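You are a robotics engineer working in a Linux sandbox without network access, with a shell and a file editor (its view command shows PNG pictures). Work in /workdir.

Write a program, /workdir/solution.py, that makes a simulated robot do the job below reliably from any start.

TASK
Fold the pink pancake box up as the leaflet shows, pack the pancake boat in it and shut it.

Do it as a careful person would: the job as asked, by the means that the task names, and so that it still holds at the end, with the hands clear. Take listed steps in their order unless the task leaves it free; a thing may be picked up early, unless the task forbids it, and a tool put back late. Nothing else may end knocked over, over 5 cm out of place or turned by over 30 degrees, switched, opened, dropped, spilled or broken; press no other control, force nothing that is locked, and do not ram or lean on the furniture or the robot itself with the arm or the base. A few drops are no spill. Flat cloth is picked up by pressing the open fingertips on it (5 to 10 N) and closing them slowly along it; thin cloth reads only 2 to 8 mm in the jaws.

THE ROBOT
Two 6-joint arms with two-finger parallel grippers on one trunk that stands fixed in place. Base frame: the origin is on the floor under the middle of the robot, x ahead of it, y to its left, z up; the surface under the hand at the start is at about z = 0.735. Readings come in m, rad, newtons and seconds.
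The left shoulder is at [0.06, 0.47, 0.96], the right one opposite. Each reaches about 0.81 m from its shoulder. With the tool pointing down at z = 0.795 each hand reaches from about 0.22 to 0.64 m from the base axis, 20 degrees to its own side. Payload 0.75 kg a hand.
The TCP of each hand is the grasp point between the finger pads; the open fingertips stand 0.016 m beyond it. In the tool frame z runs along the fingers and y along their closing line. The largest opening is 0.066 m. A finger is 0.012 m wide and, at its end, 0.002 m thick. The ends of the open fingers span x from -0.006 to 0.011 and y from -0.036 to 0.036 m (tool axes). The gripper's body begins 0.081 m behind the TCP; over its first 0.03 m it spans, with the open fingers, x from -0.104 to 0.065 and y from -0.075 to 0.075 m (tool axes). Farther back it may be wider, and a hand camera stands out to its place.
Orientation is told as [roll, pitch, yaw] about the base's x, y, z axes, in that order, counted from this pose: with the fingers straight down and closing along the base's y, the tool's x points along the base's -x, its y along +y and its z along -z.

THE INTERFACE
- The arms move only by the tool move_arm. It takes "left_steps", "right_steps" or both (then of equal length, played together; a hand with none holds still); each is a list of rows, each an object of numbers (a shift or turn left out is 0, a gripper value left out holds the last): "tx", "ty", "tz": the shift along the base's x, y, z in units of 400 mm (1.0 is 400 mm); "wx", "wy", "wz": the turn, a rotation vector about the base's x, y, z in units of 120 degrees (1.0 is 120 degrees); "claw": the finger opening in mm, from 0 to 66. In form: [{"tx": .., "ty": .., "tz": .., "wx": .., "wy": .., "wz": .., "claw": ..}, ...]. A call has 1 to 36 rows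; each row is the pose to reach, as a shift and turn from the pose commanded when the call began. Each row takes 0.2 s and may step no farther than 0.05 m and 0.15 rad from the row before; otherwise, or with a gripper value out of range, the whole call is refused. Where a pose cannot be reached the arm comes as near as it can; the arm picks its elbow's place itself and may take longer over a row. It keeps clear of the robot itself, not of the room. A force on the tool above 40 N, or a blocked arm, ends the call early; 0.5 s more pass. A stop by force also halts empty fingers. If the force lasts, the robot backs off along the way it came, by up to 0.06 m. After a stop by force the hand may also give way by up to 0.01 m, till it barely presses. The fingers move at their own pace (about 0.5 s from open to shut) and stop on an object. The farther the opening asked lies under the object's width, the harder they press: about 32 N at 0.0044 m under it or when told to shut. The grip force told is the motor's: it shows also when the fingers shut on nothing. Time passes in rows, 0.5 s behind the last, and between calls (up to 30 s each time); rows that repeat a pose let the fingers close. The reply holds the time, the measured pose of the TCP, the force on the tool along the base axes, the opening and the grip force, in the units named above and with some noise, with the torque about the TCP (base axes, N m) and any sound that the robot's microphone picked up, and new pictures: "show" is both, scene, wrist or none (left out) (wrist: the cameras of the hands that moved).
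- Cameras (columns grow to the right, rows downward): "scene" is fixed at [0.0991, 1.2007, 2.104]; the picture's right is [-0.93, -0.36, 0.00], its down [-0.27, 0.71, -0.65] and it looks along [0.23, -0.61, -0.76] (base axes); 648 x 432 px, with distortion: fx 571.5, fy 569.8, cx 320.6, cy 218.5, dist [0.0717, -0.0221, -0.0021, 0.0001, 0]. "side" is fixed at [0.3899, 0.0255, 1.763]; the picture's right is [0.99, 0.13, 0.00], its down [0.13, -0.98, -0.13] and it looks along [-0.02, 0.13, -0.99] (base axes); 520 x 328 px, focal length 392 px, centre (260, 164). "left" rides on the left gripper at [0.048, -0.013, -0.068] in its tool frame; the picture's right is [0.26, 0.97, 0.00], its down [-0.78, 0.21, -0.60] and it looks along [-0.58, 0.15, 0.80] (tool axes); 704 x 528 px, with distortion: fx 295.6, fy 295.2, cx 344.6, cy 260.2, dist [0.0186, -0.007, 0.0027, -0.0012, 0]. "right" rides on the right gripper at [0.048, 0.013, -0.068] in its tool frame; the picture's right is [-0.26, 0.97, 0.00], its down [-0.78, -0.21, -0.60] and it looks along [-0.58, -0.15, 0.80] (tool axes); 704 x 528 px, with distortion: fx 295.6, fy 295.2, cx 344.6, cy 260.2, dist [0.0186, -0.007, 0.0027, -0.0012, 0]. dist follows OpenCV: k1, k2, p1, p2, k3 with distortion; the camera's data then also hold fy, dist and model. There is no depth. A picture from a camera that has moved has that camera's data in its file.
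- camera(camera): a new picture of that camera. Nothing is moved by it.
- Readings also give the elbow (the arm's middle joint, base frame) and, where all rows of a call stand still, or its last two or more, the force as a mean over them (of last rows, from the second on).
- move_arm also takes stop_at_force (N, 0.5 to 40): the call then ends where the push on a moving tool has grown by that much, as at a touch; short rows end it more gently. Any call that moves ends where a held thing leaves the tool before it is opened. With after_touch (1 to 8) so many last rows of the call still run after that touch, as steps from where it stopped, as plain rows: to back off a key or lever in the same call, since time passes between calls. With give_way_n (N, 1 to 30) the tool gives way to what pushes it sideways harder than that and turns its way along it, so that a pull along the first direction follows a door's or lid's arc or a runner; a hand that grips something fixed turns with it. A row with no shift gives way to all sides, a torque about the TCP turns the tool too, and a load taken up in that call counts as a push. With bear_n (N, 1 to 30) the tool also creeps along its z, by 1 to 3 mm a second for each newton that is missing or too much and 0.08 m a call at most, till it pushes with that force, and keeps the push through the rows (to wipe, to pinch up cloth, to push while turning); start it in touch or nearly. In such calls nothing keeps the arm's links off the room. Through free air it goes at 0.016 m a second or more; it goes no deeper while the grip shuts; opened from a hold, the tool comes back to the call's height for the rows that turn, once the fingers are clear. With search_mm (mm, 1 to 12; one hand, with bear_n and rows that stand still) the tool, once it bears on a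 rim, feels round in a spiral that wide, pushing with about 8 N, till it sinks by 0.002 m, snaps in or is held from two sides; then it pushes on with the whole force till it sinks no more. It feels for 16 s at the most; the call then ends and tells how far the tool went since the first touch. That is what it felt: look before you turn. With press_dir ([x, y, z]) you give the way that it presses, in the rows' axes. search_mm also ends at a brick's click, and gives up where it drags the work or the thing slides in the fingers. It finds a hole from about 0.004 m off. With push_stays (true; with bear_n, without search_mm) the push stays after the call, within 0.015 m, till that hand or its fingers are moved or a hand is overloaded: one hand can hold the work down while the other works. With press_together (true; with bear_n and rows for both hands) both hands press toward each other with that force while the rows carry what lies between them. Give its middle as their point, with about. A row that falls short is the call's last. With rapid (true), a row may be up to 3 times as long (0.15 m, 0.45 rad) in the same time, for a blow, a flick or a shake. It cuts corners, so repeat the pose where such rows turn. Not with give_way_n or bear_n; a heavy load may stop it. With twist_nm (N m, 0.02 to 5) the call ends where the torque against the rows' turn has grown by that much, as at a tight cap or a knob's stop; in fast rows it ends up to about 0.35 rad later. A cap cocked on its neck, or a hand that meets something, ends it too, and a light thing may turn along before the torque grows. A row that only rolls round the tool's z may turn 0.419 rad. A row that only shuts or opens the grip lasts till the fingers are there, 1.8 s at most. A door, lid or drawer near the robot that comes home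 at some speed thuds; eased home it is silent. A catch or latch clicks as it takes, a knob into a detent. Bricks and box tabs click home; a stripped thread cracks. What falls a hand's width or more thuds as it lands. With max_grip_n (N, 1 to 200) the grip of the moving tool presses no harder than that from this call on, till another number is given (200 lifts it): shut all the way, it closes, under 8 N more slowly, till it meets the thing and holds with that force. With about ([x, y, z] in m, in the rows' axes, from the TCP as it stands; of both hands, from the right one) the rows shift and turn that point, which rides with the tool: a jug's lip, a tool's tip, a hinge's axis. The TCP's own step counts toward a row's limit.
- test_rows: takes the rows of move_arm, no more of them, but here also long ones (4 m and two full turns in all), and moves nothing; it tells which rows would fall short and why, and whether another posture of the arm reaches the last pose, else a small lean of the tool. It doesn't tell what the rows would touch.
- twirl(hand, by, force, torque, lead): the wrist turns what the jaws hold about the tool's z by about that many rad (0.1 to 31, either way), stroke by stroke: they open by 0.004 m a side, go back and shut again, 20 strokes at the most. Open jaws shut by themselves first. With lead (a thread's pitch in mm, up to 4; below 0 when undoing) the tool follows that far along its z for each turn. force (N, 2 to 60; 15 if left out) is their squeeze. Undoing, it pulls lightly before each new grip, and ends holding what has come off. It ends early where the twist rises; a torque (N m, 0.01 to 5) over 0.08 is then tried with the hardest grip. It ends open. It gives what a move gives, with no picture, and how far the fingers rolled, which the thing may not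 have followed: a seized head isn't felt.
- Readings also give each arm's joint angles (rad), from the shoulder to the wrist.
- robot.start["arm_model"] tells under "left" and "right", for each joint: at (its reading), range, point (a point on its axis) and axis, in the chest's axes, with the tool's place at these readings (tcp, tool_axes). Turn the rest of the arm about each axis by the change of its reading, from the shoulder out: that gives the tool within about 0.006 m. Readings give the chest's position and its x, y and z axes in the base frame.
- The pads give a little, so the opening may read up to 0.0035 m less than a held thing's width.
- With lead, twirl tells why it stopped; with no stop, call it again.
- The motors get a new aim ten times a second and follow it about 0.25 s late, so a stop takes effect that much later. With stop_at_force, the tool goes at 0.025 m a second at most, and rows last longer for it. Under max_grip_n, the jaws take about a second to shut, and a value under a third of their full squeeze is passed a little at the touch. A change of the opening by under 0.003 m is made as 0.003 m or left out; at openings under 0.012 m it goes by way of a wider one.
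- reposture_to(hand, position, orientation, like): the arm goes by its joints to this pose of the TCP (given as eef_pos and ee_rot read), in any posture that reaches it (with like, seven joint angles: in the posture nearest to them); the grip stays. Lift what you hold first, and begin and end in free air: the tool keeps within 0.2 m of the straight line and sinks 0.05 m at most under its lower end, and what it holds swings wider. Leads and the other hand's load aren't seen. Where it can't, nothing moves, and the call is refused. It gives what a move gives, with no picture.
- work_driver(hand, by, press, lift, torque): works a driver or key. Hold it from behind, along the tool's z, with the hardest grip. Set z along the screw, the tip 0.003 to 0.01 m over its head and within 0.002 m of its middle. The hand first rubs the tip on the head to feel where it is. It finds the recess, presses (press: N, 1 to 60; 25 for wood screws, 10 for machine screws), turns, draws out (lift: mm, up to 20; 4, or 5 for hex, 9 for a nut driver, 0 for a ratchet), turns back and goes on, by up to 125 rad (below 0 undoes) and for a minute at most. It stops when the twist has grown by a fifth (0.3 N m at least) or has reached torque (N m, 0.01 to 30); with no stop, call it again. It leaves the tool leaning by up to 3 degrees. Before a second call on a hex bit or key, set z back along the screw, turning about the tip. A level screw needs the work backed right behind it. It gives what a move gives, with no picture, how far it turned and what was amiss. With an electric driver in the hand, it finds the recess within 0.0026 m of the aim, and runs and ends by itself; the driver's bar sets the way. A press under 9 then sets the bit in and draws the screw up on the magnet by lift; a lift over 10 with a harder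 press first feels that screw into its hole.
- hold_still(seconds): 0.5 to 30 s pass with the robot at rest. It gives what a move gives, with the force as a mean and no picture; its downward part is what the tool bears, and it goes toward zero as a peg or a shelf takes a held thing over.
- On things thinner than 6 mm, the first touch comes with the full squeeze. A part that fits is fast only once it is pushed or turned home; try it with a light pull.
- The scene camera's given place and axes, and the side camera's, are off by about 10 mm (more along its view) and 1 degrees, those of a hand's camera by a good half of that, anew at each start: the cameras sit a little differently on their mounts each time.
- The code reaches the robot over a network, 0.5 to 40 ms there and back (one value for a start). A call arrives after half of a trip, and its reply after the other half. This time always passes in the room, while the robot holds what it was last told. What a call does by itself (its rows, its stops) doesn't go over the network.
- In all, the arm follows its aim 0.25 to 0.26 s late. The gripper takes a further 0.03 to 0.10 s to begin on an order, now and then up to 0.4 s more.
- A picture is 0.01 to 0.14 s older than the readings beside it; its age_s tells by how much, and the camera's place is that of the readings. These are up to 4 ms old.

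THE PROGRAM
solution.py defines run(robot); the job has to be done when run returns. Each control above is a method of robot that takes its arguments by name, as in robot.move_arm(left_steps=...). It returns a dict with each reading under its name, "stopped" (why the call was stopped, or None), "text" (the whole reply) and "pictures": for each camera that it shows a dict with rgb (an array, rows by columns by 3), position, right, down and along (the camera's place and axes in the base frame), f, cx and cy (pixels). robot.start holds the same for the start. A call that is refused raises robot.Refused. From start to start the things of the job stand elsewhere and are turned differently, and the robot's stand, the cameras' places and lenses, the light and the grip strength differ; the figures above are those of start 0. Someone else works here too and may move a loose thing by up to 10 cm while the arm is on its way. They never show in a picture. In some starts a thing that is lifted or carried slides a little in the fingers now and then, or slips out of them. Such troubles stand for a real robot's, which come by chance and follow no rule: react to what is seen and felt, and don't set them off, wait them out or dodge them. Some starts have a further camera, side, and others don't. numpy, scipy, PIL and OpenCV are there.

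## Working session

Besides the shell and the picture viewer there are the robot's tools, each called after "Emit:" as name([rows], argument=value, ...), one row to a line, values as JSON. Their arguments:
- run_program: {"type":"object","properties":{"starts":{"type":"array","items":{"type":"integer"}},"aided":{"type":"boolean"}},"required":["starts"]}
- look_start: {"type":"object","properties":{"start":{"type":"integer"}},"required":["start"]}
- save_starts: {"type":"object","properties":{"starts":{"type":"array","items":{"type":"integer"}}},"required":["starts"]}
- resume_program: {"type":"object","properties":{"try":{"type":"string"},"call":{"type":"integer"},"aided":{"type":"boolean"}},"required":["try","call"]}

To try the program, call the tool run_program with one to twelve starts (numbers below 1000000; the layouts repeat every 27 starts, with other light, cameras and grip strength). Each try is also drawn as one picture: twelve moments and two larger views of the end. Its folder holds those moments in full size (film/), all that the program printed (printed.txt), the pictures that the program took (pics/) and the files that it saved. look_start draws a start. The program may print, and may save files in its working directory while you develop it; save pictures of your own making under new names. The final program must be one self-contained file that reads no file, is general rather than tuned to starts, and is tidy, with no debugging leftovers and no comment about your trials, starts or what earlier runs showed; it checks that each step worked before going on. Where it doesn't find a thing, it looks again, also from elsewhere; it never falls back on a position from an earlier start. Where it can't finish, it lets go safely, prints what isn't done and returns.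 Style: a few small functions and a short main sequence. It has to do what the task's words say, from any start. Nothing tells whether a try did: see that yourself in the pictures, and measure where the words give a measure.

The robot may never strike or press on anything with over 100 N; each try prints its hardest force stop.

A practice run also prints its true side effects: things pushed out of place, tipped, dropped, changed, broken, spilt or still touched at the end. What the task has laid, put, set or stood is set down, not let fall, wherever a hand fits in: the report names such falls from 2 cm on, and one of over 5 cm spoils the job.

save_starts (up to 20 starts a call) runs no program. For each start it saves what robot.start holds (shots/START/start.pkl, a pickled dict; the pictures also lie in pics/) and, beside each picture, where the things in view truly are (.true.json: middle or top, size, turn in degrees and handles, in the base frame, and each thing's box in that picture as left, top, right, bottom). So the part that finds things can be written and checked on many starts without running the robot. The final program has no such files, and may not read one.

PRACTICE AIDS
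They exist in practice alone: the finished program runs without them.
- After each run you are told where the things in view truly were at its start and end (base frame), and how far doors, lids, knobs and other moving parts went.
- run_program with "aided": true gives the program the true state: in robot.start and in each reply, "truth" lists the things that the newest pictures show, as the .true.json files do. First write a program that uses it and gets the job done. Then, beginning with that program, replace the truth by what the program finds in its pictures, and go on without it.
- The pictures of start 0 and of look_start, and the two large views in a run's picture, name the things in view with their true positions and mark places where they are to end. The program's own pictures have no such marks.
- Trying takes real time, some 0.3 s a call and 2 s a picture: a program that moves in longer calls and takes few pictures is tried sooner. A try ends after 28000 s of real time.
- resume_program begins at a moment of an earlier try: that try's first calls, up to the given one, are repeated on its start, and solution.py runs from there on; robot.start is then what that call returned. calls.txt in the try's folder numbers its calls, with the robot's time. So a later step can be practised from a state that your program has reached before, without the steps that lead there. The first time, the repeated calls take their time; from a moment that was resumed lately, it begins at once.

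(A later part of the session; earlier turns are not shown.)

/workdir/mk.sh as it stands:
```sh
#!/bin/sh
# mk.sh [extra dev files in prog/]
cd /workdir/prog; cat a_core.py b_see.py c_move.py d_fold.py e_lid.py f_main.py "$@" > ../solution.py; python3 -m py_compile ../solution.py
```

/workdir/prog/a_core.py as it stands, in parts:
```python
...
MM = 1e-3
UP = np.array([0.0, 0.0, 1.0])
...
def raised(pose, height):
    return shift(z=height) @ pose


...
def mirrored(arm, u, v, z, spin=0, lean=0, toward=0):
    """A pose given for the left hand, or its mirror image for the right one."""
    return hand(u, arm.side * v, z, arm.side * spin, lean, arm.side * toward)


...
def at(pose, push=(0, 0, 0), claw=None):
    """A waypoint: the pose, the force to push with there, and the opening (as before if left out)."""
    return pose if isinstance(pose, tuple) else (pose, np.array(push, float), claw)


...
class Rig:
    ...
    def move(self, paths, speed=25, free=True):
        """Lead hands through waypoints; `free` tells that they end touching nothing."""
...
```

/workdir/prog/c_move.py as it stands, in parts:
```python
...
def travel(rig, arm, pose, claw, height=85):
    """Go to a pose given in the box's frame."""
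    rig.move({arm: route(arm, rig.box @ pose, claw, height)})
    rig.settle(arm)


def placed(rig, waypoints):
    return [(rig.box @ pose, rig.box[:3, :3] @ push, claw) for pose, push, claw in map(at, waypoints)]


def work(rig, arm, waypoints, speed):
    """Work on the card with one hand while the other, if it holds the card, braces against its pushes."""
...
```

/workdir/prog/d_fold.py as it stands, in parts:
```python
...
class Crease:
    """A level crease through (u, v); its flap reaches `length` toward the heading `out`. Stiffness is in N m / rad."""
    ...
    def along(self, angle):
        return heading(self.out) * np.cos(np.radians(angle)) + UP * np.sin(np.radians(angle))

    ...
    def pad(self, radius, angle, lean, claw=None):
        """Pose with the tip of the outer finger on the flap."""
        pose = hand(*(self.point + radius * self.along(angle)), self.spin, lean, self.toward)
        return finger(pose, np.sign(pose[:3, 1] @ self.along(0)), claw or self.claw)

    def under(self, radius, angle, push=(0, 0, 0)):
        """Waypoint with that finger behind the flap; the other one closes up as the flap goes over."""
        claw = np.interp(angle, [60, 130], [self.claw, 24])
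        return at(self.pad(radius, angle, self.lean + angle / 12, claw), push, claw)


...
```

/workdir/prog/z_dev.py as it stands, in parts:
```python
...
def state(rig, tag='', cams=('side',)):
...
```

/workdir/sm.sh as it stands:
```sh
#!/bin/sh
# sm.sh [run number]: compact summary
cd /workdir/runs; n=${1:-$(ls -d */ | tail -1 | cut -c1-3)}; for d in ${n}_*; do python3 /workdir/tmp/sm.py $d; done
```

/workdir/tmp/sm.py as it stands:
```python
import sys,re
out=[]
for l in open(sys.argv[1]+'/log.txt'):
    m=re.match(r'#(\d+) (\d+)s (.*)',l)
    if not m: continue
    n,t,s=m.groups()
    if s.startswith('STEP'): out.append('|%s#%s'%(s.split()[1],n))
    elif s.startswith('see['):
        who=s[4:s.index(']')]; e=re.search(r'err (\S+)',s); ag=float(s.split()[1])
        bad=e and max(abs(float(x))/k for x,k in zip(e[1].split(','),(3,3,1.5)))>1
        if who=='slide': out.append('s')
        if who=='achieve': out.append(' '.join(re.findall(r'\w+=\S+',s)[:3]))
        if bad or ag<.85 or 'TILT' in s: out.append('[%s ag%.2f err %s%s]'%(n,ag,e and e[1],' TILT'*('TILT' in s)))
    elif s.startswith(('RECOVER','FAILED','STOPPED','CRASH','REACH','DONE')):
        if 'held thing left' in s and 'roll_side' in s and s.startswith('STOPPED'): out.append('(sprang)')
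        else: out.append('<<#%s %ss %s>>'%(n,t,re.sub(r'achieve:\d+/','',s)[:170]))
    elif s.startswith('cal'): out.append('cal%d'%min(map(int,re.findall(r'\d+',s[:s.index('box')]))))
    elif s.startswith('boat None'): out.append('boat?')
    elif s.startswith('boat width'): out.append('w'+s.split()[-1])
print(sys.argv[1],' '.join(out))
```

Emit:
run_program(starts=[32,35,38,42,44,45,47,48], aided=true)

```text
start 32: the program ran to its end; ended at 1063 s after 427 calls; force stops 0; side effects: none; picture: runs/069_start32/film.png
truly, at the start (base frame, m): pink pancake box middle [0.333, 0.238, 0.736], turned -60.0 degrees; pancake boat middle [0.506, -0.105, 0.753], turned -77.0 degrees; pink pancake box inside top [0.336, 0.24, 0.738], turned -60.0 degrees; pink pancake box left back ear middle [0.348, 0.386, 0.736], turned to 0.0 degrees (shut 90.0, open 0.0); pink pancake box back wall middle [0.41, 0.281, 0.736], turned to -0.0 degrees (shut 90.0, open 0.0); pink pancake box left lid wing middle [0.432, 0.419, 0.736], turned to 0.0 degrees (shut 90.0, open 0.0); pink pancake box left outer wall middle [0.27, 0.349, 0.736], turned to -0.0 degrees (shut 90.0, open 0.0); pink pancake box lid middle [0.485, 0.324, 0.736], turned to -0.0 degrees (shut 90.0, open 0.0); pink pancake box left wall top middle [0.254, 0.377, 0.736], turned to 0.0 degrees (shut 90.0, open 0.0); pink pancake box left inner wall middle [0.238, 0.404, 0.736], turned to 0.0 degrees (shut 90.0, open 0.0); pink pancake box left front ear middle [0.198, 0.3, 0.736], turned to -0.0 degrees (shut 90.0, open 0.0); pink pancake box tuck flap middle [0.557, 0.365, 0.736], turned to -0.0 degrees (shut 90.0, open 0.0); pink pancake box front wall middle [0.257, 0.194, 0.736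], turned to 0.0 degrees (shut 90.0, open 0.0); pink pancake box right front ear middle [0.317, 0.09, 0.736], turned to -0.0 degrees (shut 90.0, open 0.0); pink pancake box right back ear middle [0.468, 0.175, 0.736], turned to 0.0 degrees (shut 90.0, open 0.0); pink pancake box right lid wing middle [0.539, 0.23, 0.736], turned to 0.0 degrees (shut 90.0, open 0.0)
truly, at the end (base frame, m): pink pancake box middle [0.374, -0.001, 0.736], turned -92.0 degrees; pancake boat middle [0.388, -0.003, 0.756], turned -92.0 degrees; pink pancake box left wall top middle [0.377, 0.094, 0.795], turned to 89.7 degrees (shut 90.0, open 0.0); pink pancake box right wall top middle [0.372, -0.096, 0.794], turned to 93.6 degrees (shut 90.0, open 0.0); pink pancake box left lid wing middle [0.377, 0.086, 0.771], turned to 88.9 degrees (shut 90.0, open 0.0); pink pancake box left front ear middle [0.344, 0.095, 0.765], turned to 89.5 degrees (shut 90.0, open 0.0); pink pancake box left outer wall middle [0.377, 0.097, 0.766], turned to 89.5 degrees (shut 90.0, open 0.0); pink pancake box right lid wing middle [0.372, -0.089, 0.771], turned to 88.9 degrees (shut 90.0, open 0.0); pink pancake box right outer wall middle [0.371, -0.1, 0.766], turned to 89.5 degrees (shut 90.0, open 0.0); pink pancake box left inner wall middle [0.377, 0.09, 0.766], turned to 89.6 degrees (shut 90.0, open 0.0); pink pancake box right front ear middle [0.338, -0.095, 0.765], turned to 89.8 degrees (shut 90.0, open 0.0); pink pancake box right inner wall middle [0.372, -0.093, 0.766], turned to 85.7 degrees (shut 90.0, open 0.0); pink pancake box right back ear middle [0.404, -0.097, 0.764], turned to 89.8 degrees (shut 90.0, open 0.0); pink pancake box left back ear middle [0.409, 0.093, 0.764], turned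 to 89.5 degrees (shut 90.0, open 0.0); pink pancake box lid middle [0.375, -0.001, 0.792], turned to 90.9 degrees (shut 90.0, open 0.0); pink pancake box front wall middle [0.315, 0.001, 0.765], turned to 89.1 degrees (shut 90.0, open 0.0)
truly, parts that move: pink pancake box left back ear turns from 90 (shut) to 0 (open) degrees: 0 at the start, 0 to 172 on the way, 89.5 at the end; pink pancake box back wall turns from 90 (shut) to 0 (open) degrees: -0 at the start, -0 to 91.3 on the way, 91.3 at the end; pink pancake box left lid wing turns from 90 (shut) to 0 (open) degrees: 0 at the start, 0 to 90.6 on the way, 88.9 at the end; pink pancake box left outer wall turns from 90 (shut) to 0 (open) degrees: -0 at the start, -0 to 90.8 on the way, 89.5 at the end; pink pancake box lid turns from 90 (shut) to 0 (open) degrees: -0 at the start, -39.4 to 91 on the way, 90.9 at the end; pink pancake box left wall top turns from 90 (shut) to 0 (open) degrees: 0 at the start, 0 to 99 on the way, 89.7 at the end; pink pancake box left inner wall turns from 90 (shut) to 0 (open) degrees: 0 at the start, 0 to 107.6 on the way, 89.6 at the end; pink pancake box left front ear turns from 90 (shut) to 0 (open) degrees: -0 at the start, -76.7 to 170.1 on the way, 89.5 at the end

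start 35: the program ran to its end; ended at 1098 s after 442 calls; force stops 1, the hardest at 44 N; side effects: none; picture: runs/069_start35/film.png
truly, at the start (base frame, m): pink pancake box middle [0.347, 0.0, 0.736], turned -94.0 degrees; pancake boat middle [0.487, -0.269, 0.753], turned -60.0 degrees; pink pancake box inside top [0.351, -0.001, 0.738], turned -94.0 degrees; pink pancake box left outer wall middle [0.356, 0.127, 0.736], turned to -0.0 degrees (shut 90.0, open 0.0); pink pancake box left back ear middle [0.442, 0.114, 0.736], turned to 0.0 degrees (shut 90.0, open 0.0); pink pancake box left wall top middle [0.358, 0.159, 0.736], turned to 0.0 degrees (shut 90.0, open 0.0); pink pancake box left inner wall middle [0.361, 0.191, 0.736], turned to 0.0 degrees (shut 90.0, open 0.0); pink pancake box left front ear middle [0.269, 0.127, 0.736], turned to -0.0 degrees (shut 90.0, open 0.0); pink pancake box back wall middle [0.434, -0.007, 0.736], turned to -0.0 degrees (shut 90.0, open 0.0); pink pancake box left lid wing middle [0.53, 0.095, 0.736], turned to 0.0 degrees (shut 90.0, open 0.0); pink pancake box front wall middle [0.259, 0.006, 0.736], turned to 0.0 degrees (shut 90.0, open 0.0); pink pancake box right inner wall middle [0.332, -0.192, 0.736], turned to 0.0 degrees (shut 90.0, open 0.0); pink pancake box right wall top middle [0.335, -0.16, 0.736], turned to 0.0 degrees (shut 90.0, open 0.0); pink pancake box lid middle [0.521, -0.013, 0.736], turned to -0.0 degrees (shut 90.0, open 0.0); pink pancake box right outer wall middle [0.337, -0.128, 0.736], turned to -0.0 degrees (shut 90.0, open 0.0); pink pancake box right back ear middle [0.424, -0.128, 0.736], turned to 0.0 degrees (shut 90.0, open 0.0)
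truly, at the end (base frame, m): pink pancake box middle [0.367, -0.001, 0.736], turned -91.0 degrees; pancake boat middle [0.38, -0.002, 0.756], turned -91.0 degrees; pink pancake box inside top [0.371, -0.001, 0.738], turned -91.0 degrees; pink pancake box left wall top middle [0.369, 0.094, 0.795], turned to 89.3 degrees (shut 90.0, open 0.0); pink pancake box right wall top middle [0.365, -0.096, 0.795], turned to 90.1 degrees (shut 90.0, open 0.0); pink pancake box left lid wing middle [0.368, 0.087, 0.771], turned to 88.9 degrees (shut 90.0, open 0.0); pink pancake box left outer wall middle [0.369, 0.098, 0.766], turned to 89.5 degrees (shut 90.0, open 0.0); pink pancake box left front ear middle [0.335, 0.095, 0.765], turned to 89.5 degrees (shut 90.0, open 0.0); pink pancake box left inner wall middle [0.369, 0.091, 0.766], turned to 90.0 degrees (shut 90.0, open 0.0); pink pancake box right lid wing middle [0.365, -0.088, 0.771], turned to 88.9 degrees (shut 90.0, open 0.0); pink pancake box right outer wall middle [0.365, -0.099, 0.766], turned to 89.5 degrees (shut 90.0, open 0.0); pink pancake box right inner wall middle [0.365, -0.092, 0.766], turned to 89.3 degrees (shut 90.0, open 0.0); pink pancake box right front ear middle [0.332, -0.095, 0.765], turned to 90.0 degrees (shut 90.0, open 0.0); pink pancake box left back ear middle [0.401, 0.094, 0.764], turned to 89.5 degrees (shut 90.0, open 0.0); pink pancake box lid middle [0.367, -0.001, 0.792], turned to 90.9 degrees (shut 90.0, open 0.0); pink pancake box tuck flap middle [0.311, 0.0, 0.765], turned to 90.5 degrees (shut 90.0, open 0.0)
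truly, parts that move: pink pancake box left outer wall turns from 90 (shut) to 0 (open) degrees: -0 at the start, -0.1 to 90.8 on the way, 89.5 at the end; pink pancake box left back ear turns from 90 (shut) to 0 (open) degrees: 0 at the start, 0 to 172 on the way, 89.5 at the end; pink pancake box left wall top turns from 90 (shut) to 0 (open) degrees: 0 at the start, 0 to 98.5 on the way, 89.3 at the end; pink pancake box left inner wall turns from 90 (shut) to 0 (open) degrees: 0 at the start, 0 to 109.1 on the way, 90 at the end; pink pancake box left front ear turns from 90 (shut) to 0 (open) degrees: -0 at the start, -78.9 to 169.8 on the way, 89.5 at the end; pink pancake box back wall turns from 90 (shut) to 0 (open) degrees: -0 at the start, -0 to 91.3 on the way, 91.3 at the end; pink pancake box left lid wing turns from 90 (shut) to 0 (open) degrees: 0 at the start, -0.2 to 90.5 on the way, 88.9 at the end; pink pancake box front wall turns from 90 (shut) to 0 (open) degrees: 0 at the start, 0 to 161.2 on the way, 89.2 at the end
Letting go: stopped in row 6 (left hand): the force on the tool passed its limit at 44 N (the readings are from after the stop); the commanded pose is now the measured one

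start 38: the program ran to its end; ended at 1100 s after 450 calls; force stops 1, the hardest at 40 N; side effects: none; picture: runs/069_start38/film.png
truly, at the start (base frame, m): pink pancake box middle [0.384, 0.145, 0.736], turned -82.0 degrees; pancake boat middle [0.534, -0.209, 0.753], turned 98.0 degrees; pink pancake box inside top [0.388, 0.145, 0.738], turned -82.0 degrees; pink pancake box right inner wall middle [0.41, -0.045, 0.736], turned to 0.0 degrees (shut 90.0, open 0.0); pink pancake box right wall top middle [0.405, -0.014, 0.736], turned to 0.0 degrees (shut 90.0, open 0.0); pink pancake box right front ear middle [0.314, 0.013, 0.736], turned to -0.0 degrees (shut 90.0, open 0.0); pink pancake box right outer wall middle [0.401, 0.018, 0.736], turned to -0.0 degrees (shut 90.0, open 0.0); pink pancake box front wall middle [0.297, 0.133, 0.736], turned to 0.0 degrees (shut 90.0, open 0.0); pink pancake box left front ear middle [0.282, 0.253, 0.736], turned to -0.0 degrees (shut 90.0, open 0.0); pink pancake box left outer wall middle [0.367, 0.271, 0.736], turned to -0.0 degrees (shut 90.0, open 0.0); pink pancake box left wall top middle [0.363, 0.303, 0.736], turned to 0.0 degrees (shut 90.0, open 0.0); pink pancake box right back ear middle [0.486, 0.036, 0.736], turned to 0.0 degrees (shut 90.0, open 0.0); pink pancake box back wall middle [0.472, 0.156, 0.736], turned to -0.0 degrees (shut 90.0, open 0.0); pink pancake box left inner wall middle [0.359, 0.335, 0.736], turned to 0.0 degrees (shut 90.0, open 0.0); pink pancake box left back ear middle [0.454, 0.276, 0.736], turned to 0.0 degrees (shut 90.0, open 0.0); pink pancake box lid middle [0.557, 0.168, 0.736], turned to -0.0 degrees (shut 90.0, open 0.0)
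truly, at the end (base frame, m): pink pancake box middle [0.368, -0.004, 0.736], turned -92.0 degrees; pancake boat middle [0.379, -0.004, 0.756], turned 89.0 degrees; pink pancake box inside top [0.372, -0.004, 0.738], turned -92.0 degrees; pink pancake box left wall top middle [0.371, 0.091, 0.795], turned to 90.4 degrees (shut 90.0, open 0.0); pink pancake box right wall top middle [0.365, -0.1, 0.795], turned to 89.1 degrees (shut 90.0, open 0.0); pink pancake box left lid wing middle [0.37, 0.083, 0.771], turned to 88.9 degrees (shut 90.0, open 0.0); pink pancake box left outer wall middle [0.371, 0.094, 0.766], turned to 89.5 degrees (shut 90.0, open 0.0); pink pancake box left front ear middle [0.337, 0.092, 0.765], turned to 89.5 degrees (shut 90.0, open 0.0); pink pancake box right lid wing middle [0.366, -0.092, 0.771], turned to 87.7 degrees (shut 90.0, open 0.0); pink pancake box right outer wall middle [0.365, -0.103, 0.766], turned to 89.6 degrees (shut 90.0, open 0.0); pink pancake box left inner wall middle [0.371, 0.087, 0.766], turned to 88.9 degrees (shut 90.0, open 0.0); pink pancake box right front ear middle [0.332, -0.098, 0.765], turned to 89.7 degrees (shut 90.0, open 0.0); pink pancake box right inner wall middle [0.366, -0.096, 0.766], turned to 91.3 degrees (shut 90.0, open 0.0); pink pancake box left back ear middle [0.403, 0.09, 0.764], turned to 89.5 degrees (shut 90.0, open 0.0); pink pancake box right back ear middle [0.398, -0.1, 0.764], turned to 89.7 degrees (shut 90.0, open 0.0); pink pancake box lid middle [0.368, -0.004, 0.792], turned to 90.9 degrees (shut 90.0, open 0.0)
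truly, parts that move: pink pancake box right inner wall turns from 90 (shut) to 0 (open) degrees: 0 at the start, 0 to 111 on the way, 91.3 at the end; pink pancake box right wall top turns from 90 (shut) to 0 (open) degrees: 0 at the start, -1.1 to 90.1 on the way, 89.1 at the end; pink pancake box right front ear turns from 90 (shut) to 0 (open) degrees: -0 at the start, -70.7 to 172 on the way, 89.7 at the end; pink pancake box right outer wall turns from 90 (shut) to 0 (open) degrees: -0 at the start, -0 to 91.8 on the way, 89.6 at the end; pink pancake box front wall turns from 90 (shut) to 0 (open) degrees: 0 at the start, 0 to 158.6 on the way, 89.1 at the end; pink pancake box left front ear turns from 90 (shut) to 0 (open) degrees: -0 at the start, -70.7 to 169 on the way, 89.5 at the end; pink pancake box left outer wall turns from 90 (shut) to 0 (open) degrees: -0 at the start, -0 to 90.8 on the way, 89.5 at the end; pink pancake box left wall top turns from 90 (shut) to 0 (open) degrees: 0 at the start, 0 to 98.4 on the way, 90.4 at the end
Letting go: stopped in row 3 (left hand): the force on the tool passed its limit at 40 N (the readings are from after the stop); the commanded pose is now the measured one

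start 42: the program ran to its end; ended at 1044 s after 429 calls; force stops 0; side effects: none; picture: runs/069_start42/film.png
truly, at the start (base frame, m): pink pancake box middle [0.329, 0.118, 0.736], turned -117.0 degrees; pancake boat middle [0.475, -0.196, 0.753], turned -92.0 degrees; pink pancake box inside top [0.332, 0.117, 0.738], turned -117.0 degrees; pink pancake box left outer wall middle [0.386, 0.232, 0.736], turned to -0.0 degrees (shut 90.0, open 0.0); pink pancake box right back ear middle [0.352, -0.029, 0.736], turned to 0.0 degrees (shut 90.0, open 0.0); pink pancake box left wall top middle [0.401, 0.261, 0.736], turned to 0.0 degrees (shut 90.0, open 0.0); pink pancake box left front ear middle [0.306, 0.266, 0.736], turned to -0.0 degrees (shut 90.0, open 0.0); pink pancake box right inner wall middle [0.242, -0.053, 0.736], turned to 0.0 degrees (shut 90.0, open 0.0); pink pancake box left inner wall middle [0.415, 0.289, 0.736], turned to 0.0 degrees (shut 90.0, open 0.0); pink pancake box right lid wing middle [0.437, -0.058, 0.736], turned to 0.0 degrees (shut 90.0, open 0.0); pink pancake box right wall top middle [0.257, -0.024, 0.736], turned to 0.0 degrees (shut 90.0, open 0.0); pink pancake box left back ear middle [0.461, 0.187, 0.736], turned to 0.0 degrees (shut 90.0, open 0.0); pink pancake box right outer wall middle [0.271, 0.005, 0.736], turned to -0.0 degrees (shut 90.0, open 0.0); pink pancake box front wall middle [0.251, 0.158, 0.736], turned to 0.0 degrees (shut 90.0, open 0.0); pink pancake box back wall middle [0.408, 0.079, 0.736], turned to -0.0 degrees (shut 90.0, open 0.0); pink pancake box left lid wing middle [0.535, 0.136, 0.736], turned to 0.0 degrees (shut 90.0, open 0.0)
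truly, at the end (base frame, m): pink pancake box middle [0.371, -0.003, 0.737], turned -93.0 degrees; pancake boat middle [0.378, -0.006, 0.756], turned -93.0 degrees; pink pancake box inside top [0.375, -0.003, 0.738], turned -93.0 degrees; pink pancake box right wall top middle [0.367, -0.098, 0.794], turned to 95.0 degrees (shut 90.0, open 0.0); pink pancake box left wall top middle [0.375, 0.092, 0.795], turned to 89.1 degrees (shut 90.0, open 0.0); pink pancake box left front ear middle [0.342, 0.094, 0.765], turned to 89.5 degrees (shut 90.0, open 0.0); pink pancake box right lid wing middle [0.367, -0.09, 0.771], turned to 88.1 degrees (shut 90.0, open 0.0); pink pancake box left lid wing middle [0.375, 0.085, 0.771], turned to 88.9 degrees (shut 90.0, open 0.0); pink pancake box right outer wall middle [0.367, -0.101, 0.766], turned to 89.6 degrees (shut 90.0, open 0.0); pink pancake box left outer wall middle [0.375, 0.096, 0.766], turned to 89.5 degrees (shut 90.0, open 0.0); pink pancake box right front ear middle [0.333, -0.096, 0.765], turned to 89.5 degrees (shut 90.0, open 0.0); pink pancake box left inner wall middle [0.375, 0.089, 0.766], turned to 90.2 degrees (shut 90.0, open 0.0); pink pancake box right inner wall middle [0.367, -0.094, 0.765], turned to 85.1 degrees (shut 90.0, open 0.0); pink pancake box right back ear middle [0.399, -0.099, 0.764], turned to 89.5 degrees (shut 90.0, open 0.0); pink pancake box left back ear middle [0.408, 0.091, 0.764], turned to 89.5 degrees (shut 90.0, open 0.0); pink pancake box lid middle [0.371, -0.003, 0.792], turned to 91.0 degrees (shut 90.0, open 0.0)
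truly, parts that move: pink pancake box left outer wall turns from 90 (shut) to 0 (open) degrees: -0 at the start, -0.9 to 90.9 on the way, 89.5 at the end; pink pancake box right back ear turns from 90 (shut) to 0 (open) degrees: 0 at the start, 0 to 172 on the way, 89.5 at the end; pink pancake box left wall top turns from 90 (shut) to 0 (open) degrees: 0 at the start, -0.1 to 98.8 on the way, 89.1 at the end; pink pancake box left front ear turns from 90 (shut) to 0 (open) degrees: -0 at the start, -77.6 to 170.5 on the way, 89.5 at the end; pink pancake box right inner wall turns from 90 (shut) to 0 (open) degrees: 0 at the start, 0 to 110.6 on the way, 85.1 at the end; pink pancake box left inner wall turns from 90 (shut) to 0 (open) degrees: 0 at the start, 0 to 109.7 on the way, 90.2 at the end; pink pancake box right lid wing turns from 90 (shut) to 0 (open) degrees: 0 at the start, -1.4 to 91.3 on the way, 88.1 at the end; pink pancake box right wall top turns from 90 (shut) to 0 (open) degrees: 0 at the start, -0.9 to 98 on the way, 95 at the end

start 44: the program ran to its end; ended at 1097 s after 440 calls; force stops 0; side effects: none; picture: runs/069_start44/film.png
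truly, at the start (base frame, m): pink pancake box middle [0.317, 0.054, 0.736], turned -92.0 degrees; pancake boat middle [0.507, -0.256, 0.753], turned 41.0 degrees; pink pancake box inside top [0.321, 0.054, 0.738], turned -92.0 degrees; pink pancake box left outer wall middle [0.322, 0.181, 0.736], turned to -0.0 degrees (shut 90.0, open 0.0); pink pancake box right inner wall middle [0.31, -0.138, 0.736], turned to 0.0 degrees (shut 90.0, open 0.0); pink pancake box left wall top middle [0.323, 0.214, 0.736], turned to 0.0 degrees (shut 90.0, open 0.0); pink pancake box left back ear middle [0.408, 0.172, 0.736], turned to 0.0 degrees (shut 90.0, open 0.0); pink pancake box right wall top middle [0.311, -0.106, 0.736], turned to 0.0 degrees (shut 90.0, open 0.0); pink pancake box left front ear middle [0.235, 0.178, 0.736], turned to -0.0 degrees (shut 90.0, open 0.0); pink pancake box right back ear middle [0.399, -0.07, 0.736], turned to 0.0 degrees (shut 90.0, open 0.0); pink pancake box left inner wall middle [0.324, 0.246, 0.736], turned to 0.0 degrees (shut 90.0, open 0.0); pink pancake box back wall middle [0.405, 0.051, 0.736], turned to -0.0 degrees (shut 90.0, open 0.0); pink pancake box right outer wall middle [0.313, -0.073, 0.736], turned to -0.0 degrees (shut 90.0, open 0.0); pink pancake box front wall middle [0.23, 0.057, 0.736], turned to 0.0 degrees (shut 90.0, open 0.0); pink pancake box right lid wing middle [0.489, -0.061, 0.736], turned to 0.0 degrees (shut 90.0, open 0.0); pink pancake box left lid wing middle [0.497, 0.156, 0.736], turned to 0.0 degrees (shut 90.0, open 0.0)
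truly, at the end (base frame, m): pink pancake box middle [0.38, 0.0, 0.736], turned -91.0 degrees; pancake boat middle [0.394, -0.002, 0.756], turned 90.0 degrees; pink pancake box inside top [0.384, 0.0, 0.738], turned -91.0 degrees; pink pancake box left wall top middle [0.38, 0.095, 0.795], turned to 88.5 degrees (shut 90.0, open 0.0); pink pancake box right wall top middle [0.379, -0.095, 0.795], turned to 88.7 degrees (shut 90.0, open 0.0); pink pancake box left lid wing middle [0.38, 0.087, 0.771], turned to 88.9 degrees (shut 90.0, open 0.0); pink pancake box left front ear middle [0.347, 0.095, 0.765], turned to 89.5 degrees (shut 90.0, open 0.0); pink pancake box left outer wall middle [0.38, 0.098, 0.766], turned to 89.5 degrees (shut 90.0, open 0.0); pink pancake box right lid wing middle [0.379, -0.088, 0.771], turned to 87.7 degrees (shut 90.0, open 0.0); pink pancake box right outer wall middle [0.379, -0.099, 0.766], turned to 89.6 degrees (shut 90.0, open 0.0); pink pancake box left inner wall middle [0.38, 0.091, 0.766], turned to 90.8 degrees (shut 90.0, open 0.0); pink pancake box right front ear middle [0.346, -0.095, 0.765], turned to 89.9 degrees (shut 90.0, open 0.0); pink pancake box right inner wall middle [0.379, -0.092, 0.766], turned to 91.7 degrees (shut 90.0, open 0.0); pink pancake box left back ear middle [0.413, 0.095, 0.764], turned to 89.5 degrees (shut 90.0, open 0.0); pink pancake box right back ear middle [0.411, -0.095, 0.764], turned to 89.9 degrees (shut 90.0, open 0.0); pink pancake box lid middle [0.38, 0.0, 0.792], turned to 90.9 degrees (shut 90.0, open 0.0)
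truly, parts that move: pink pancake box left outer wall turns from 90 (shut) to 0 (open) degrees: -0 at the start, -0 to 90.8 on the way, 89.5 at the end; pink pancake box right inner wall turns from 90 (shut) to 0 (open) degrees: 0 at the start, 0 to 110.8 on the way, 91.7 at the end; pink pancake box left wall top turns from 90 (shut) to 0 (open) degrees: 0 at the start, 0 to 98.6 on the way, 88.5 at the end; pink pancake box left back ear turns from 90 (shut) to 0 (open) degrees: 0 at the start, 0 to 172 on the way, 89.5 at the end; pink pancake box right wall top turns from 90 (shut) to 0 (open) degrees: 0 at the start, -1.4 to 94 on the way, 88.7 at the end; pink pancake box left front ear turns from 90 (shut) to 0 (open) degrees: -0 at the start, -75.9 to 169.5 on the way, 89.5 at the end; pink pancake box right back ear turns from 90 (shut) to 0 (open) degrees: 0 at the start, 0 to 172 on the way, 89.9 at the end; pink pancake box left inner wall turns from 90 (shut) to 0 (open) degrees: 0 at the start, 0 to 110 on the way, 90.8 at the end

start 45: the program ran to its end; ended at 1041 s after 420 calls; force stops 0; side effects: none; picture: runs/069_start45/film.png
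truly, at the start (base frame, m): pink pancake box middle [0.332, 0.184, 0.736], turned -99.0 degrees; pancake boat middle [0.511, -0.114, 0.753], turned -112.0 degrees; pink pancake box inside top [0.336, 0.184, 0.738], turned -99.0 degrees; beater jar middle [0.485, -0.595, 0.791], turned -90.0 degrees; pink pancake box left outer wall middle [0.352, 0.31, 0.736], turned to -0.0 degrees (shut 90.0, open 0.0); pink pancake box left wall top middle [0.357, 0.342, 0.736], turned to 0.0 degrees (shut 90.0, open 0.0); pink pancake box left inner wall middle [0.362, 0.374, 0.736], turned to 0.0 degrees (shut 90.0, open 0.0); pink pancake box left front ear middle [0.265, 0.317, 0.736], turned to -0.0 degrees (shut 90.0, open 0.0); pink pancake box left back ear middle [0.436, 0.29, 0.736], turned to 0.0 degrees (shut 90.0, open 0.0); wooden crank knob middle [0.46, -0.49, 0.753], turned -90.0 degrees; pink pancake box front wall middle [0.245, 0.198, 0.736], turned to 0.0 degrees (shut 90.0, open 0.0); pink pancake box back wall middle [0.419, 0.171, 0.736], turned to -0.0 degrees (shut 90.0, open 0.0); pink pancake box left lid wing middle [0.522, 0.264, 0.736], turned to 0.0 degrees (shut 90.0, open 0.0); beater whisk middle [0.585, -0.479, 0.819], turned -90.0 degrees; pink pancake box lid middle [0.504, 0.157, 0.736], turned to -0.0 degrees (shut 90.0, open 0.0); whisk rack middle [0.585, -0.445, 0.8], turned -90.0 degrees
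truly, at the end (base frame, m): pink pancake box middle [0.363, -0.003, 0.736], turned -91.0 degrees; pancake boat middle [0.376, -0.006, 0.756], turned -91.0 degrees; pink pancake box inside top [0.367, -0.003, 0.738], turned -91.0 degrees; pink pancake box left wall top middle [0.365, 0.092, 0.795], turned to 90.2 degrees (shut 90.0, open 0.0); pink pancake box right wall top middle [0.361, -0.099, 0.794], turned to 93.2 degrees (shut 90.0, open 0.0); pink pancake box left lid wing middle [0.365, 0.084, 0.771], turned to 88.9 degrees (shut 90.0, open 0.0); pink pancake box left outer wall middle [0.365, 0.095, 0.766], turned to 89.5 degrees (shut 90.0, open 0.0); pink pancake box left front ear middle [0.332, 0.092, 0.765], turned to 89.5 degrees (shut 90.0, open 0.0); pink pancake box right lid wing middle [0.361, -0.091, 0.771], turned to 87.8 degrees (shut 90.0, open 0.0); pink pancake box right outer wall middle [0.361, -0.102, 0.766], turned to 89.6 degrees (shut 90.0, open 0.0); pink pancake box left inner wall middle [0.365, 0.088, 0.766], turned to 89.1 degrees (shut 90.0, open 0.0); pink pancake box right front ear middle [0.328, -0.098, 0.765], turned to 90.0 degrees (shut 90.0, open 0.0); pink pancake box right inner wall middle [0.361, -0.095, 0.766], turned to 87.1 degrees (shut 90.0, open 0.0); pink pancake box right back ear middle [0.394, -0.099, 0.764], turned to 90.0 degrees (shut 90.0, open 0.0); pink pancake box left back ear middle [0.397, 0.091, 0.764], turned to 89.5 degrees (shut 90.0, open 0.0); pink pancake box lid middle [0.363, -0.003, 0.792], turned to 90.9 degrees (shut 90.0, open 0.0)
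truly, parts that move: pink pancake box left outer wall turns from 90 (shut) to 0 (open) degrees: -0 at the start, -0 to 90.8 on the way, 89.5 at the end; pink pancake box left wall top turns from 90 (shut) to 0 (open) degrees: 0 at the start, 0 to 98.8 on the way, 90.2 at the end; pink pancake box left inner wall turns from 90 (shut) to 0 (open) degrees: 0 at the start, 0 to 109.7 on the way, 89.1 at the end; pink pancake box left front ear turns from 90 (shut) to 0 (open) degrees: -0 at the start, -74.1 to 170.1 on the way, 89.5 at the end; pink pancake box left back ear turns from 90 (shut) to 0 (open) degrees: 0 at the start, 0 to 172 on the way, 89.5 at the end; pink pancake box front wall turns from 90 (shut) to 0 (open) degrees: 0 at the start, 0 to 159.7 on the way, 89.2 at the end; pink pancake box back wall turns from 90 (shut) to 0 (open) degrees: -0 at the start, -0 to 91.3 on the way, 91.3 at the end; pink pancake box left lid wing turns from 90 (shut) to 0 (open) degrees: 0 at the start, -0.1 to 90.1 on the way, 88.9 at the end

start 47: the program ran to its end; ended at 1005 s after 398 calls; force stops 0; side effects: none; picture: runs/069_start47/film.png
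truly, at the start (base frame, m): pink pancake box middle [0.336, 0.099, 0.736], turned -112.0 degrees; pancake boat middle [0.513, -0.147, 0.753], turned 16.0 degrees; pink pancake box inside top [0.339, 0.097, 0.738], turned -112.0 degrees; pink pancake box right back ear middle [0.37, -0.046, 0.736], turned to 0.0 degrees (shut 90.0, open 0.0); pink pancake box right inner wall middle [0.263, -0.078, 0.736], turned to 0.0 degrees (shut 90.0, open 0.0); pink pancake box right wall top middle [0.275, -0.049, 0.736], turned to 0.0 degrees (shut 90.0, open 0.0); pink pancake box right outer wall middle [0.287, -0.019, 0.736], turned to -0.0 degrees (shut 90.0, open 0.0); pink pancake box right lid wing middle [0.457, -0.068, 0.736], turned to 0.0 degrees (shut 90.0, open 0.0); pink pancake box right front ear middle [0.209, 0.02, 0.736], turned to -0.0 degrees (shut 90.0, open 0.0); pink pancake box back wall middle [0.417, 0.065, 0.736], turned to -0.0 degrees (shut 90.0, open 0.0); pink pancake box left outer wall middle [0.384, 0.217, 0.736], turned to -0.0 degrees (shut 90.0, open 0.0); pink pancake box left wall top middle [0.397, 0.247, 0.736], turned to 0.0 degrees (shut 90.0, open 0.0); pink pancake box left front ear middle [0.302, 0.244, 0.736], turned to -0.0 degrees (shut 90.0, open 0.0); pink pancake box left inner wall middle [0.409, 0.276, 0.736], turned to 0.0 degrees (shut 90.0, open 0.0); pink pancake box lid middle [0.497, 0.032, 0.736], turned to -0.0 degrees (shut 90.0, open 0.0); pink pancake box left back ear middle [0.462, 0.178, 0.736], turned to 0.0 degrees (shut 90.0, open 0.0)
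truly, at the end (base frame, m): pink pancake box middle [0.367, -0.005, 0.736], turned -91.0 degrees; pancake boat middle [0.381, -0.006, 0.756], turned 89.0 degrees; pink pancake box inside top [0.371, -0.005, 0.738], turned -91.0 degrees; pink pancake box left wall top middle [0.369, 0.091, 0.795], turned to 89.7 degrees (shut 90.0, open 0.0); pink pancake box right wall top middle [0.365, -0.1, 0.794], turned to 90.6 degrees (shut 90.0, open 0.0); pink pancake box left lid wing middle [0.368, 0.083, 0.771], turned to 88.9 degrees (shut 90.0, open 0.0); pink pancake box left outer wall middle [0.369, 0.094, 0.766], turned to 89.5 degrees (shut 90.0, open 0.0); pink pancake box left front ear middle [0.335, 0.091, 0.765], turned to 89.5 degrees (shut 90.0, open 0.0); pink pancake box right lid wing middle [0.365, -0.092, 0.771], turned to 87.7 degrees (shut 90.0, open 0.0); pink pancake box right outer wall middle [0.365, -0.103, 0.766], turned to 89.6 degrees (shut 90.0, open 0.0); pink pancake box left inner wall middle [0.368, 0.087, 0.766], turned to 89.6 degrees (shut 90.0, open 0.0); pink pancake box right front ear middle [0.332, -0.099, 0.765], turned to 89.8 degrees (shut 90.0, open 0.0); pink pancake box right inner wall middle [0.365, -0.097, 0.766], turned to 89.8 degrees (shut 90.0, open 0.0); pink pancake box right back ear middle [0.398, -0.1, 0.764], turned to 89.8 degrees (shut 90.0, open 0.0); pink pancake box left back ear middle [0.401, 0.09, 0.764], turned to 89.5 degrees (shut 90.0, open 0.0); pink pancake box lid middle [0.367, -0.005, 0.792], turned to 90.9 degrees (shut 90.0, open 0.0)
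truly, parts that move: pink pancake box right back ear turns from 90 (shut) to 0 (open) degrees: 0 at the start, 0 to 172 on the way, 89.8 at the end; pink pancake box right inner wall turns from 90 (shut) to 0 (open) degrees: 0 at the start, 0 to 109.6 on the way, 89.8 at the end; pink pancake box right wall top turns from 90 (shut) to 0 (open) degrees: 0 at the start, -1.3 to 97.9 on the way, 90.6 at the end; pink pancake box right outer wall turns from 90 (shut) to 0 (open) degrees: -0 at the start, -0 to 91 on the way, 89.6 at the end; pink pancake box right lid wing turns from 90 (shut) to 0 (open) degrees: 0 at the start, -1.4 to 90.7 on the way, 87.7 at the end; pink pancake box right front ear turns from 90 (shut) to 0 (open) degrees: -0 at the start, -72.7 to 172 on the way, 89.8 at the end; pink pancake box back wall turns from 90 (shut) to 0 (open) degrees: -0 at the start, -0 to 91.3 on the way, 91.3 at the end; pink pancake box left outer wall turns from 90 (shut) to 0 (open) degrees: -0 at the start, -0 to 90.8 on the way, 89.5 at the end

start 48: the program ran to its end; ended at 160 s after 103 calls; force stops 0; side effects: none; picture: runs/069_start48/film.png
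truly, at the start (base frame, m): pink pancake box middle [0.408, 0.269, 0.736], turned -60.0 degrees; pancake boat middle [0.573, -0.039, 0.753], turned -173.0 degrees; pink pancake box inside top [0.412, 0.271, 0.738], turned -60.0 degrees; pink pancake box left back ear middle [0.423, 0.417, 0.736], turned to 0.0 degrees (shut 90.0, open 0.0); beater jar middle [0.585, -0.495, 0.791], turned -90.0 degrees; pink pancake box left outer wall middle [0.344, 0.379, 0.736], turned to -0.0 degrees (shut 90.0, open 0.0); pink pancake box left wall top middle [0.328, 0.407, 0.736], turned to 0.0 degrees (shut 90.0, open 0.0); pink pancake box left inner wall middle [0.312, 0.435, 0.736], turned to 0.0 degrees (shut 90.0, open 0.0); pink pancake box left lid wing middle [0.506, 0.45, 0.736], turned to 0.0 degrees (shut 90.0, open 0.0); pink pancake box back wall middle [0.485, 0.313, 0.736], turned to -0.0 degrees (shut 90.0, open 0.0); pink pancake box left front ear middle [0.273, 0.33, 0.736], turned to -0.0 degrees (shut 90.0, open 0.0); pink pancake box lid middle [0.559, 0.356, 0.736], turned to -0.0 degrees (shut 90.0, open 0.0); wooden crank knob middle [0.56, -0.39, 0.753], turned -90.0 degrees; pink pancake box front wall middle [0.332, 0.225, 0.736], turned to 0.0 degrees (shut 90.0, open 0.0); pink pancake box tuck flap middle [0.631, 0.397, 0.736], turned to -0.0 degrees (shut 90.0, open 0.0); pink pancake box right back ear middle [0.544, 0.207, 0.736], turned to 0.0 degrees (shut 90.0, open 0.0)
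truly, at the end (base frame, m): pink pancake box middle [0.408, 0.269, 0.736], turned -60.0 degrees; pancake boat middle [0.573, -0.039, 0.753], turned -173.0 degrees; pink pancake box inside top [0.412, 0.271, 0.738], turned -60.0 degrees; pink pancake box right inner wall middle [0.504, 0.103, 0.736], turned to 0.0 degrees (shut 90.0, open 0.0); pink pancake box right wall top middle [0.488, 0.13, 0.736], turned to 0.0 degrees (shut 90.0, open 0.0); pink pancake box right front ear middle [0.394, 0.12, 0.736], turned to -0.0 degrees (shut 90.0, open 0.0); pink pancake box right outer wall middle [0.472, 0.158, 0.736], turned to -0.0 degrees (shut 90.0, open 0.0); pink pancake box right back ear middle [0.544, 0.207, 0.736], turned to 0.0 degrees (shut 90.0, open 0.0); beater whisk middle [0.685, -0.311, 0.819], turned -90.0 degrees; pink pancake box left outer wall middle [0.344, 0.379, 0.736], turned to -0.0 degrees (shut 90.0, open 0.0); pink pancake box left wall top middle [0.328, 0.407, 0.736], turned to 0.0 degrees (shut 90.0, open 0.0); pink pancake box left back ear middle [0.423, 0.417, 0.736], turned to 0.0 degrees (shut 90.0, open 0.0); pink pancake box left inner wall middle [0.312, 0.435, 0.736], turned to 0.0 degrees (shut 90.0, open 0.0); whisk rack middle [0.685, -0.345, 0.8], turned -90.0 degrees; pink pancake box left front ear middle [0.273, 0.33, 0.736], turned to -0.0 degrees (shut 90.0, open 0.0); pink pancake box right lid wing middle [0.615, 0.263, 0.736], turned to 0.0 degrees (shut 90.0, open 0.0)
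truly, parts that move: pink pancake box left back ear turns from 90 (shut) to 0 (open) degrees: 0 at the start, 0 to 0 on the way, 0 at the end; pink pancake box left outer wall turns from 90 (shut) to 0 (open) degrees: -0 at the start, -0 to -0 on the way, -0 at the end; pink pancake box left wall top turns from 90 (shut) to 0 (open) degrees: 0 at the start, 0 to 0 on the way, 0 at the end; pink pancake box left inner wall turns from 90 (shut) to 0 (open) degrees: 0 at the start, 0 to 0 on the way, 0 at the end; pink pancake box left lid wing turns from 90 (shut) to 0 (open) degrees: 0 at the start, 0 to 0 on the way, 0 at the end; pink pancake box back wall turns from 90 (shut) to 0 (open) degrees: -0 at the start, -0 to -0 on the way, -0 at the end; pink pancake box left front ear turns from 90 (shut) to 0 (open) degrees: -0 at the start, -0 to -0 on the way, -0 at the end; pink pancake box lid turns from 90 (shut) to 0 (open) degrees: -0 at the start, -0 to -0 on the way, -0 at the end
Letting go: the right hand cannot reach [ 0.581 -0.036  0.013]
Letting go: the right hand cannot reach [ 0.581 -0.036  0.013]
Letting go: the right hand cannot reach [ 0.581 -0.036  0.013]
Letting go: the right hand cannot reach [ 0.581 -0.036  0.013]
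Letting go: the boat is in the blank's way
```

```bash
cd /workdir; cp solution.py keep/sol_069.py; ./sm.sh 069 | sed -E 's/\|[0-9]+#[0-9]+ //g; s/[A-Za-z]+=-?[0-9]+(\(-?[0-9]+\))? //g' | cut -c1-900; sed -n 1,14p runs/069_start48/log.txt | cut -c1-200
```

```text
069_start32 cal33 w48.8 w48.8 s s s cal81 s s [257 ag0.99 err 0.3,2.1,0.7 TILT] (sprang) <<#293 693s REACH fold_side:999/roll_side:967 right hand out of reach, approached as far as the arm can row 1 (row 1: the arm can't take that pose from this posture; short by 0.0 m a>> [317 ag0.98 err -2.0,-3.1,-1.1 TILT] [329 ag0.98 err -1.2,-3.9,-1.1 TILT] (sprang) w47.7 w47.7  <<#427 1062s DONE holds 16/24 16/20 16/22 19/24 16/24>>
069_start35 cal90 w48.2 w48.2 s s cal81 s <<#187 423s STOPPED fold_front:873/overfold:823 stopped in row 6 (left hand): the force on the tool passed its limit at 44 N (the readings are from after the stop); the commanded pos>> <<#189 425s RECOVER stopped in row 6 (left hand): the force on the tool passed its limit at 44 N (the readings are from after the stop); the commanded pose is now the measured one>> (sprang) w48.6 w47.5  [418 ag0.97 err -0.2,-2.3,-0.1 TILT] <<#442 1097s DONE holds 16/23 16/20 16/26 19/37 19/28 16/22>>
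069_start38 cal99 w49.1 w47.6 s s cal47 s <<#174 400s STOPPED fold_front:872 stopped in row 3 (left hand): the force on the tool passed its limit at 40 N (the readings are from after the stop); the commanded pose is now the >> <<#176 402s RECOVER stopped in row 3 (left hand): the force on the tool passed its limit at 40 N (the readings are from after the stop); the commanded pose is now the measured one>> (sprang) (sprang) boat? w48.4 w48.4  <<#450 1099s DONE holds 16/20 16/22 16/19 19/24 16/23>>
069_start42 cal81 w46.7 w46.5 s s cal99 s <<#271 644s REACH fold_side:999/roll_side:967 right hand out of reach, approached as far as the arm can row 1 (row 1: the arm can't take that pose from this posture; short by 0.0 m a>> [295 ag0.99 err -2.4,-3.7,-1.1 TILT] [308 ag0.98 err -1.9,-2.1,-0.7 TILT] [332 ag0.98 err -1.3,-2.7,0.3 TILT] w49.5 w49.6  <<#429 1043s DONE holds 16/25 16/23 16/23 19/31 16/17>>
069_start44 cal82 w48.6 w48.6 s cal82 s s (sprang) (sprang) w47.7 w47.7  <<#440 1097s DONE holds 16/26 16/24 16/24 19/28 19/25 16/22>>
069_start45 cal91 w46.2 w46.2 s s cal111 s s [242 ag0.97 err 4.6,-0.0,-1.7] (sprang) (sprang) (sprang) w48.6 w47.3  <<#420 1040s DONE holds 16/23 16/26 16/19 19/29 16/20>>
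069_start47 cal69 w47.9 w47.9 s s cal99 s w47.5 w47.5  <<#398 1005s DONE holds 16/25 16/20 16/23 19/28 16/22>>
069_start48 cal20 boat? boat? <<#41 63s RECOVER the right hand cannot reach [0.581 -0.036 0.013]>> boat? boat? <<#57 89s RECOVER the right hand cannot reach [0.581 -0.036 0.013]>> boat? boat? <<#73 115s RECOVER the right hand cannot reach [0.581 -0.036 0.013]>> boat? boat? <<#91 142s RECOVER the right hand cannot reach [0.581 -0.036 0.013]>> <<#97 151s FAILED the boat is in the blank's way>> <<#97 151s RECOVER the boat is in the blank's way>>
#29 41s cal [136, 121, 101, 129, 113, 131, 113, 123] [61, 143, 164, 146, 31, 20, 195, 166] box 419,270,29.5 true 408,269,29.9
#31 49s boat None true 582,-39,-173.4
#33 52s boat None true 582,-39,-173.4
#35 55s boat 579,-38,6.4 err -3.1,1.2,0
#37 60s boat 581,-36,6.2 err -0.8,2.6,0
#41 63s RECOVER the right hand cannot reach [0.581 -0.036 0.013]
#49 77s boat None true 582,-39,-173.4
#51 79s boat None true 582,-39,-173.4
#53 82s boat 578,-38,6.5 err -3.3,1.3,0
#55 87s boat 581,-36,6.2 err -0.4,2.5,0
#57 89s RECOVER the right hand cannot reach [0.581 -0.036 0.013]
#65 102s boat None true 582,-39,-173.4
#67 105s boat None true 582,-39,-173.4
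#69 108s boat 578,-38,6.5 err -4.0,1.1,0
```

```bash
cd /workdir; for s in 35 38 44; do sed -n '/STEP 4/,/STEP 6/p' runs/069_start$s/log.txt | cut -c1-130 | grep -v RECOVER; done; cat > prog/x.py <<'E'
RESUME, STOP = ('069_start38', 5), 5
def st(rig, tag, cams=('right',)): state(rig, tag + ' trim%s' % np.int32(rig.left.trim / MM), cams)
def fold_front(rig, arm):
    def press(u, z):
        return mirrored(other, u, 15, z, 90, 25, 100)
    def rocker(change):
        return press(*(back.point + 48 * back.along(rig.angles["back"] + change) + 2.5 * UP)[::2])
    other, back = rig.other(arm), Crease(59, 0, 0, 58, 0.5)
    front = Crease(-59, 45 * arm.side, 180, 57.8, 0.36, claw=64, spin=-90 * arm.side, lean=22, skew=-25 * arm.side)
    travel(rig, arm, front.pad(64, 14, 12), front.claw)
    travel(rig, other, rocker(20), 0); st(rig, 'over')
    work(rig, other, [rocker(-13)], 4); st(rig, 'rock', ('right', 'left', 'scene'))
    work(rig, arm, [front.pad(55, 17, 18), front.under(43, 15)], 4); st(rig, 'under')
    work(rig, other, [rocker(10), press(22, 35)], 8); st(rig, 'up')
    pose = press(22, 4)
    travel(rig, other, raised(pose, 6), 0, min(85, other.goal[2, 3] / MM)); st(rig, 'above', ('right', 'left', 'scene'))
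    rig.move({other: placed(rig, [pose])}, 4, free=False); st(rig, 'touch')
    rig.move({other: placed(rig, [at(pose, -5 * UP)])}, 4); st(rig, 'p5')
    raise SystemExit
E
./mk.sh z_dev.py x.py
```

```text
#161 352s STEP 4 slide
#166 373s see[slide] 0.97 box 371,1,0.9 err -0.1,0.5,0.3
#166 373s STEP 5 fold_front
#187 423s STOPPED achieve:1232/fold_front:873/overfold:823 stopped in row 6 (left hand): the force on the tool passed its limit at
#199 445s see[achieve] 0.97 box 391,1,2.2 err 0.5,-0.2,0.4 f=94(94) LfE=-40(-38) RfE=-39(-38)
#218 501s see[achieve] 0.97 box 393,-1,2.8 err -0.2,-0.2,0.4 f=96(96) LfE=-47(-45) RfE=-46(-45)
#218 501s STEP 6 fold_front_ear
#153 349s STEP 4 slide
#158 368s see[slide] 0.99 box 370,0,0.5 err -0.7,0.4,-0.3
#158 368s STEP 5 fold_front
#174 400s STOPPED achieve:1232/fold_front:872 stopped in row 3 (left hand): the force on the tool passed its limit at 40 N (the re
#186 422s see[achieve] 0.99 box 375,-2,2.4 err 0.9,0.7,-0.1 f=8(5) LfE=-1(0) RfE=-4(0)
#212 490s see[achieve] 0.99 box 378,-5,4.2 err -0.3,-0.3,-0.0 f=93(94) LfE=-41(-39) RfE=-40(-39)
#212 490s STEP 6 fold_front_ear
#153 331s STEP 4 slide
#158 350s see[slide] 0.99 box 361,7,-0.7 err -0.8,1.3,-0.1
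#163 368s see[slide] 0.99 box 372,2,0.0 err -0.1,0.0,-0.0
#163 368s STEP 5 fold_front
#188 433s see[achieve] 0.99 box 378,-0,3.3 err 0.9,0.3,-0.2 f=6(2) LfE=-0(0) RfE=-2(0)
#211 498s see[achieve] 0.99 box 378,0,4.9 err 0.2,0.3,-0.3 f=94(95) LfE=-44(-43) RfE=-45(-43)
#211 498s STEP 6 fold_front_ear
```

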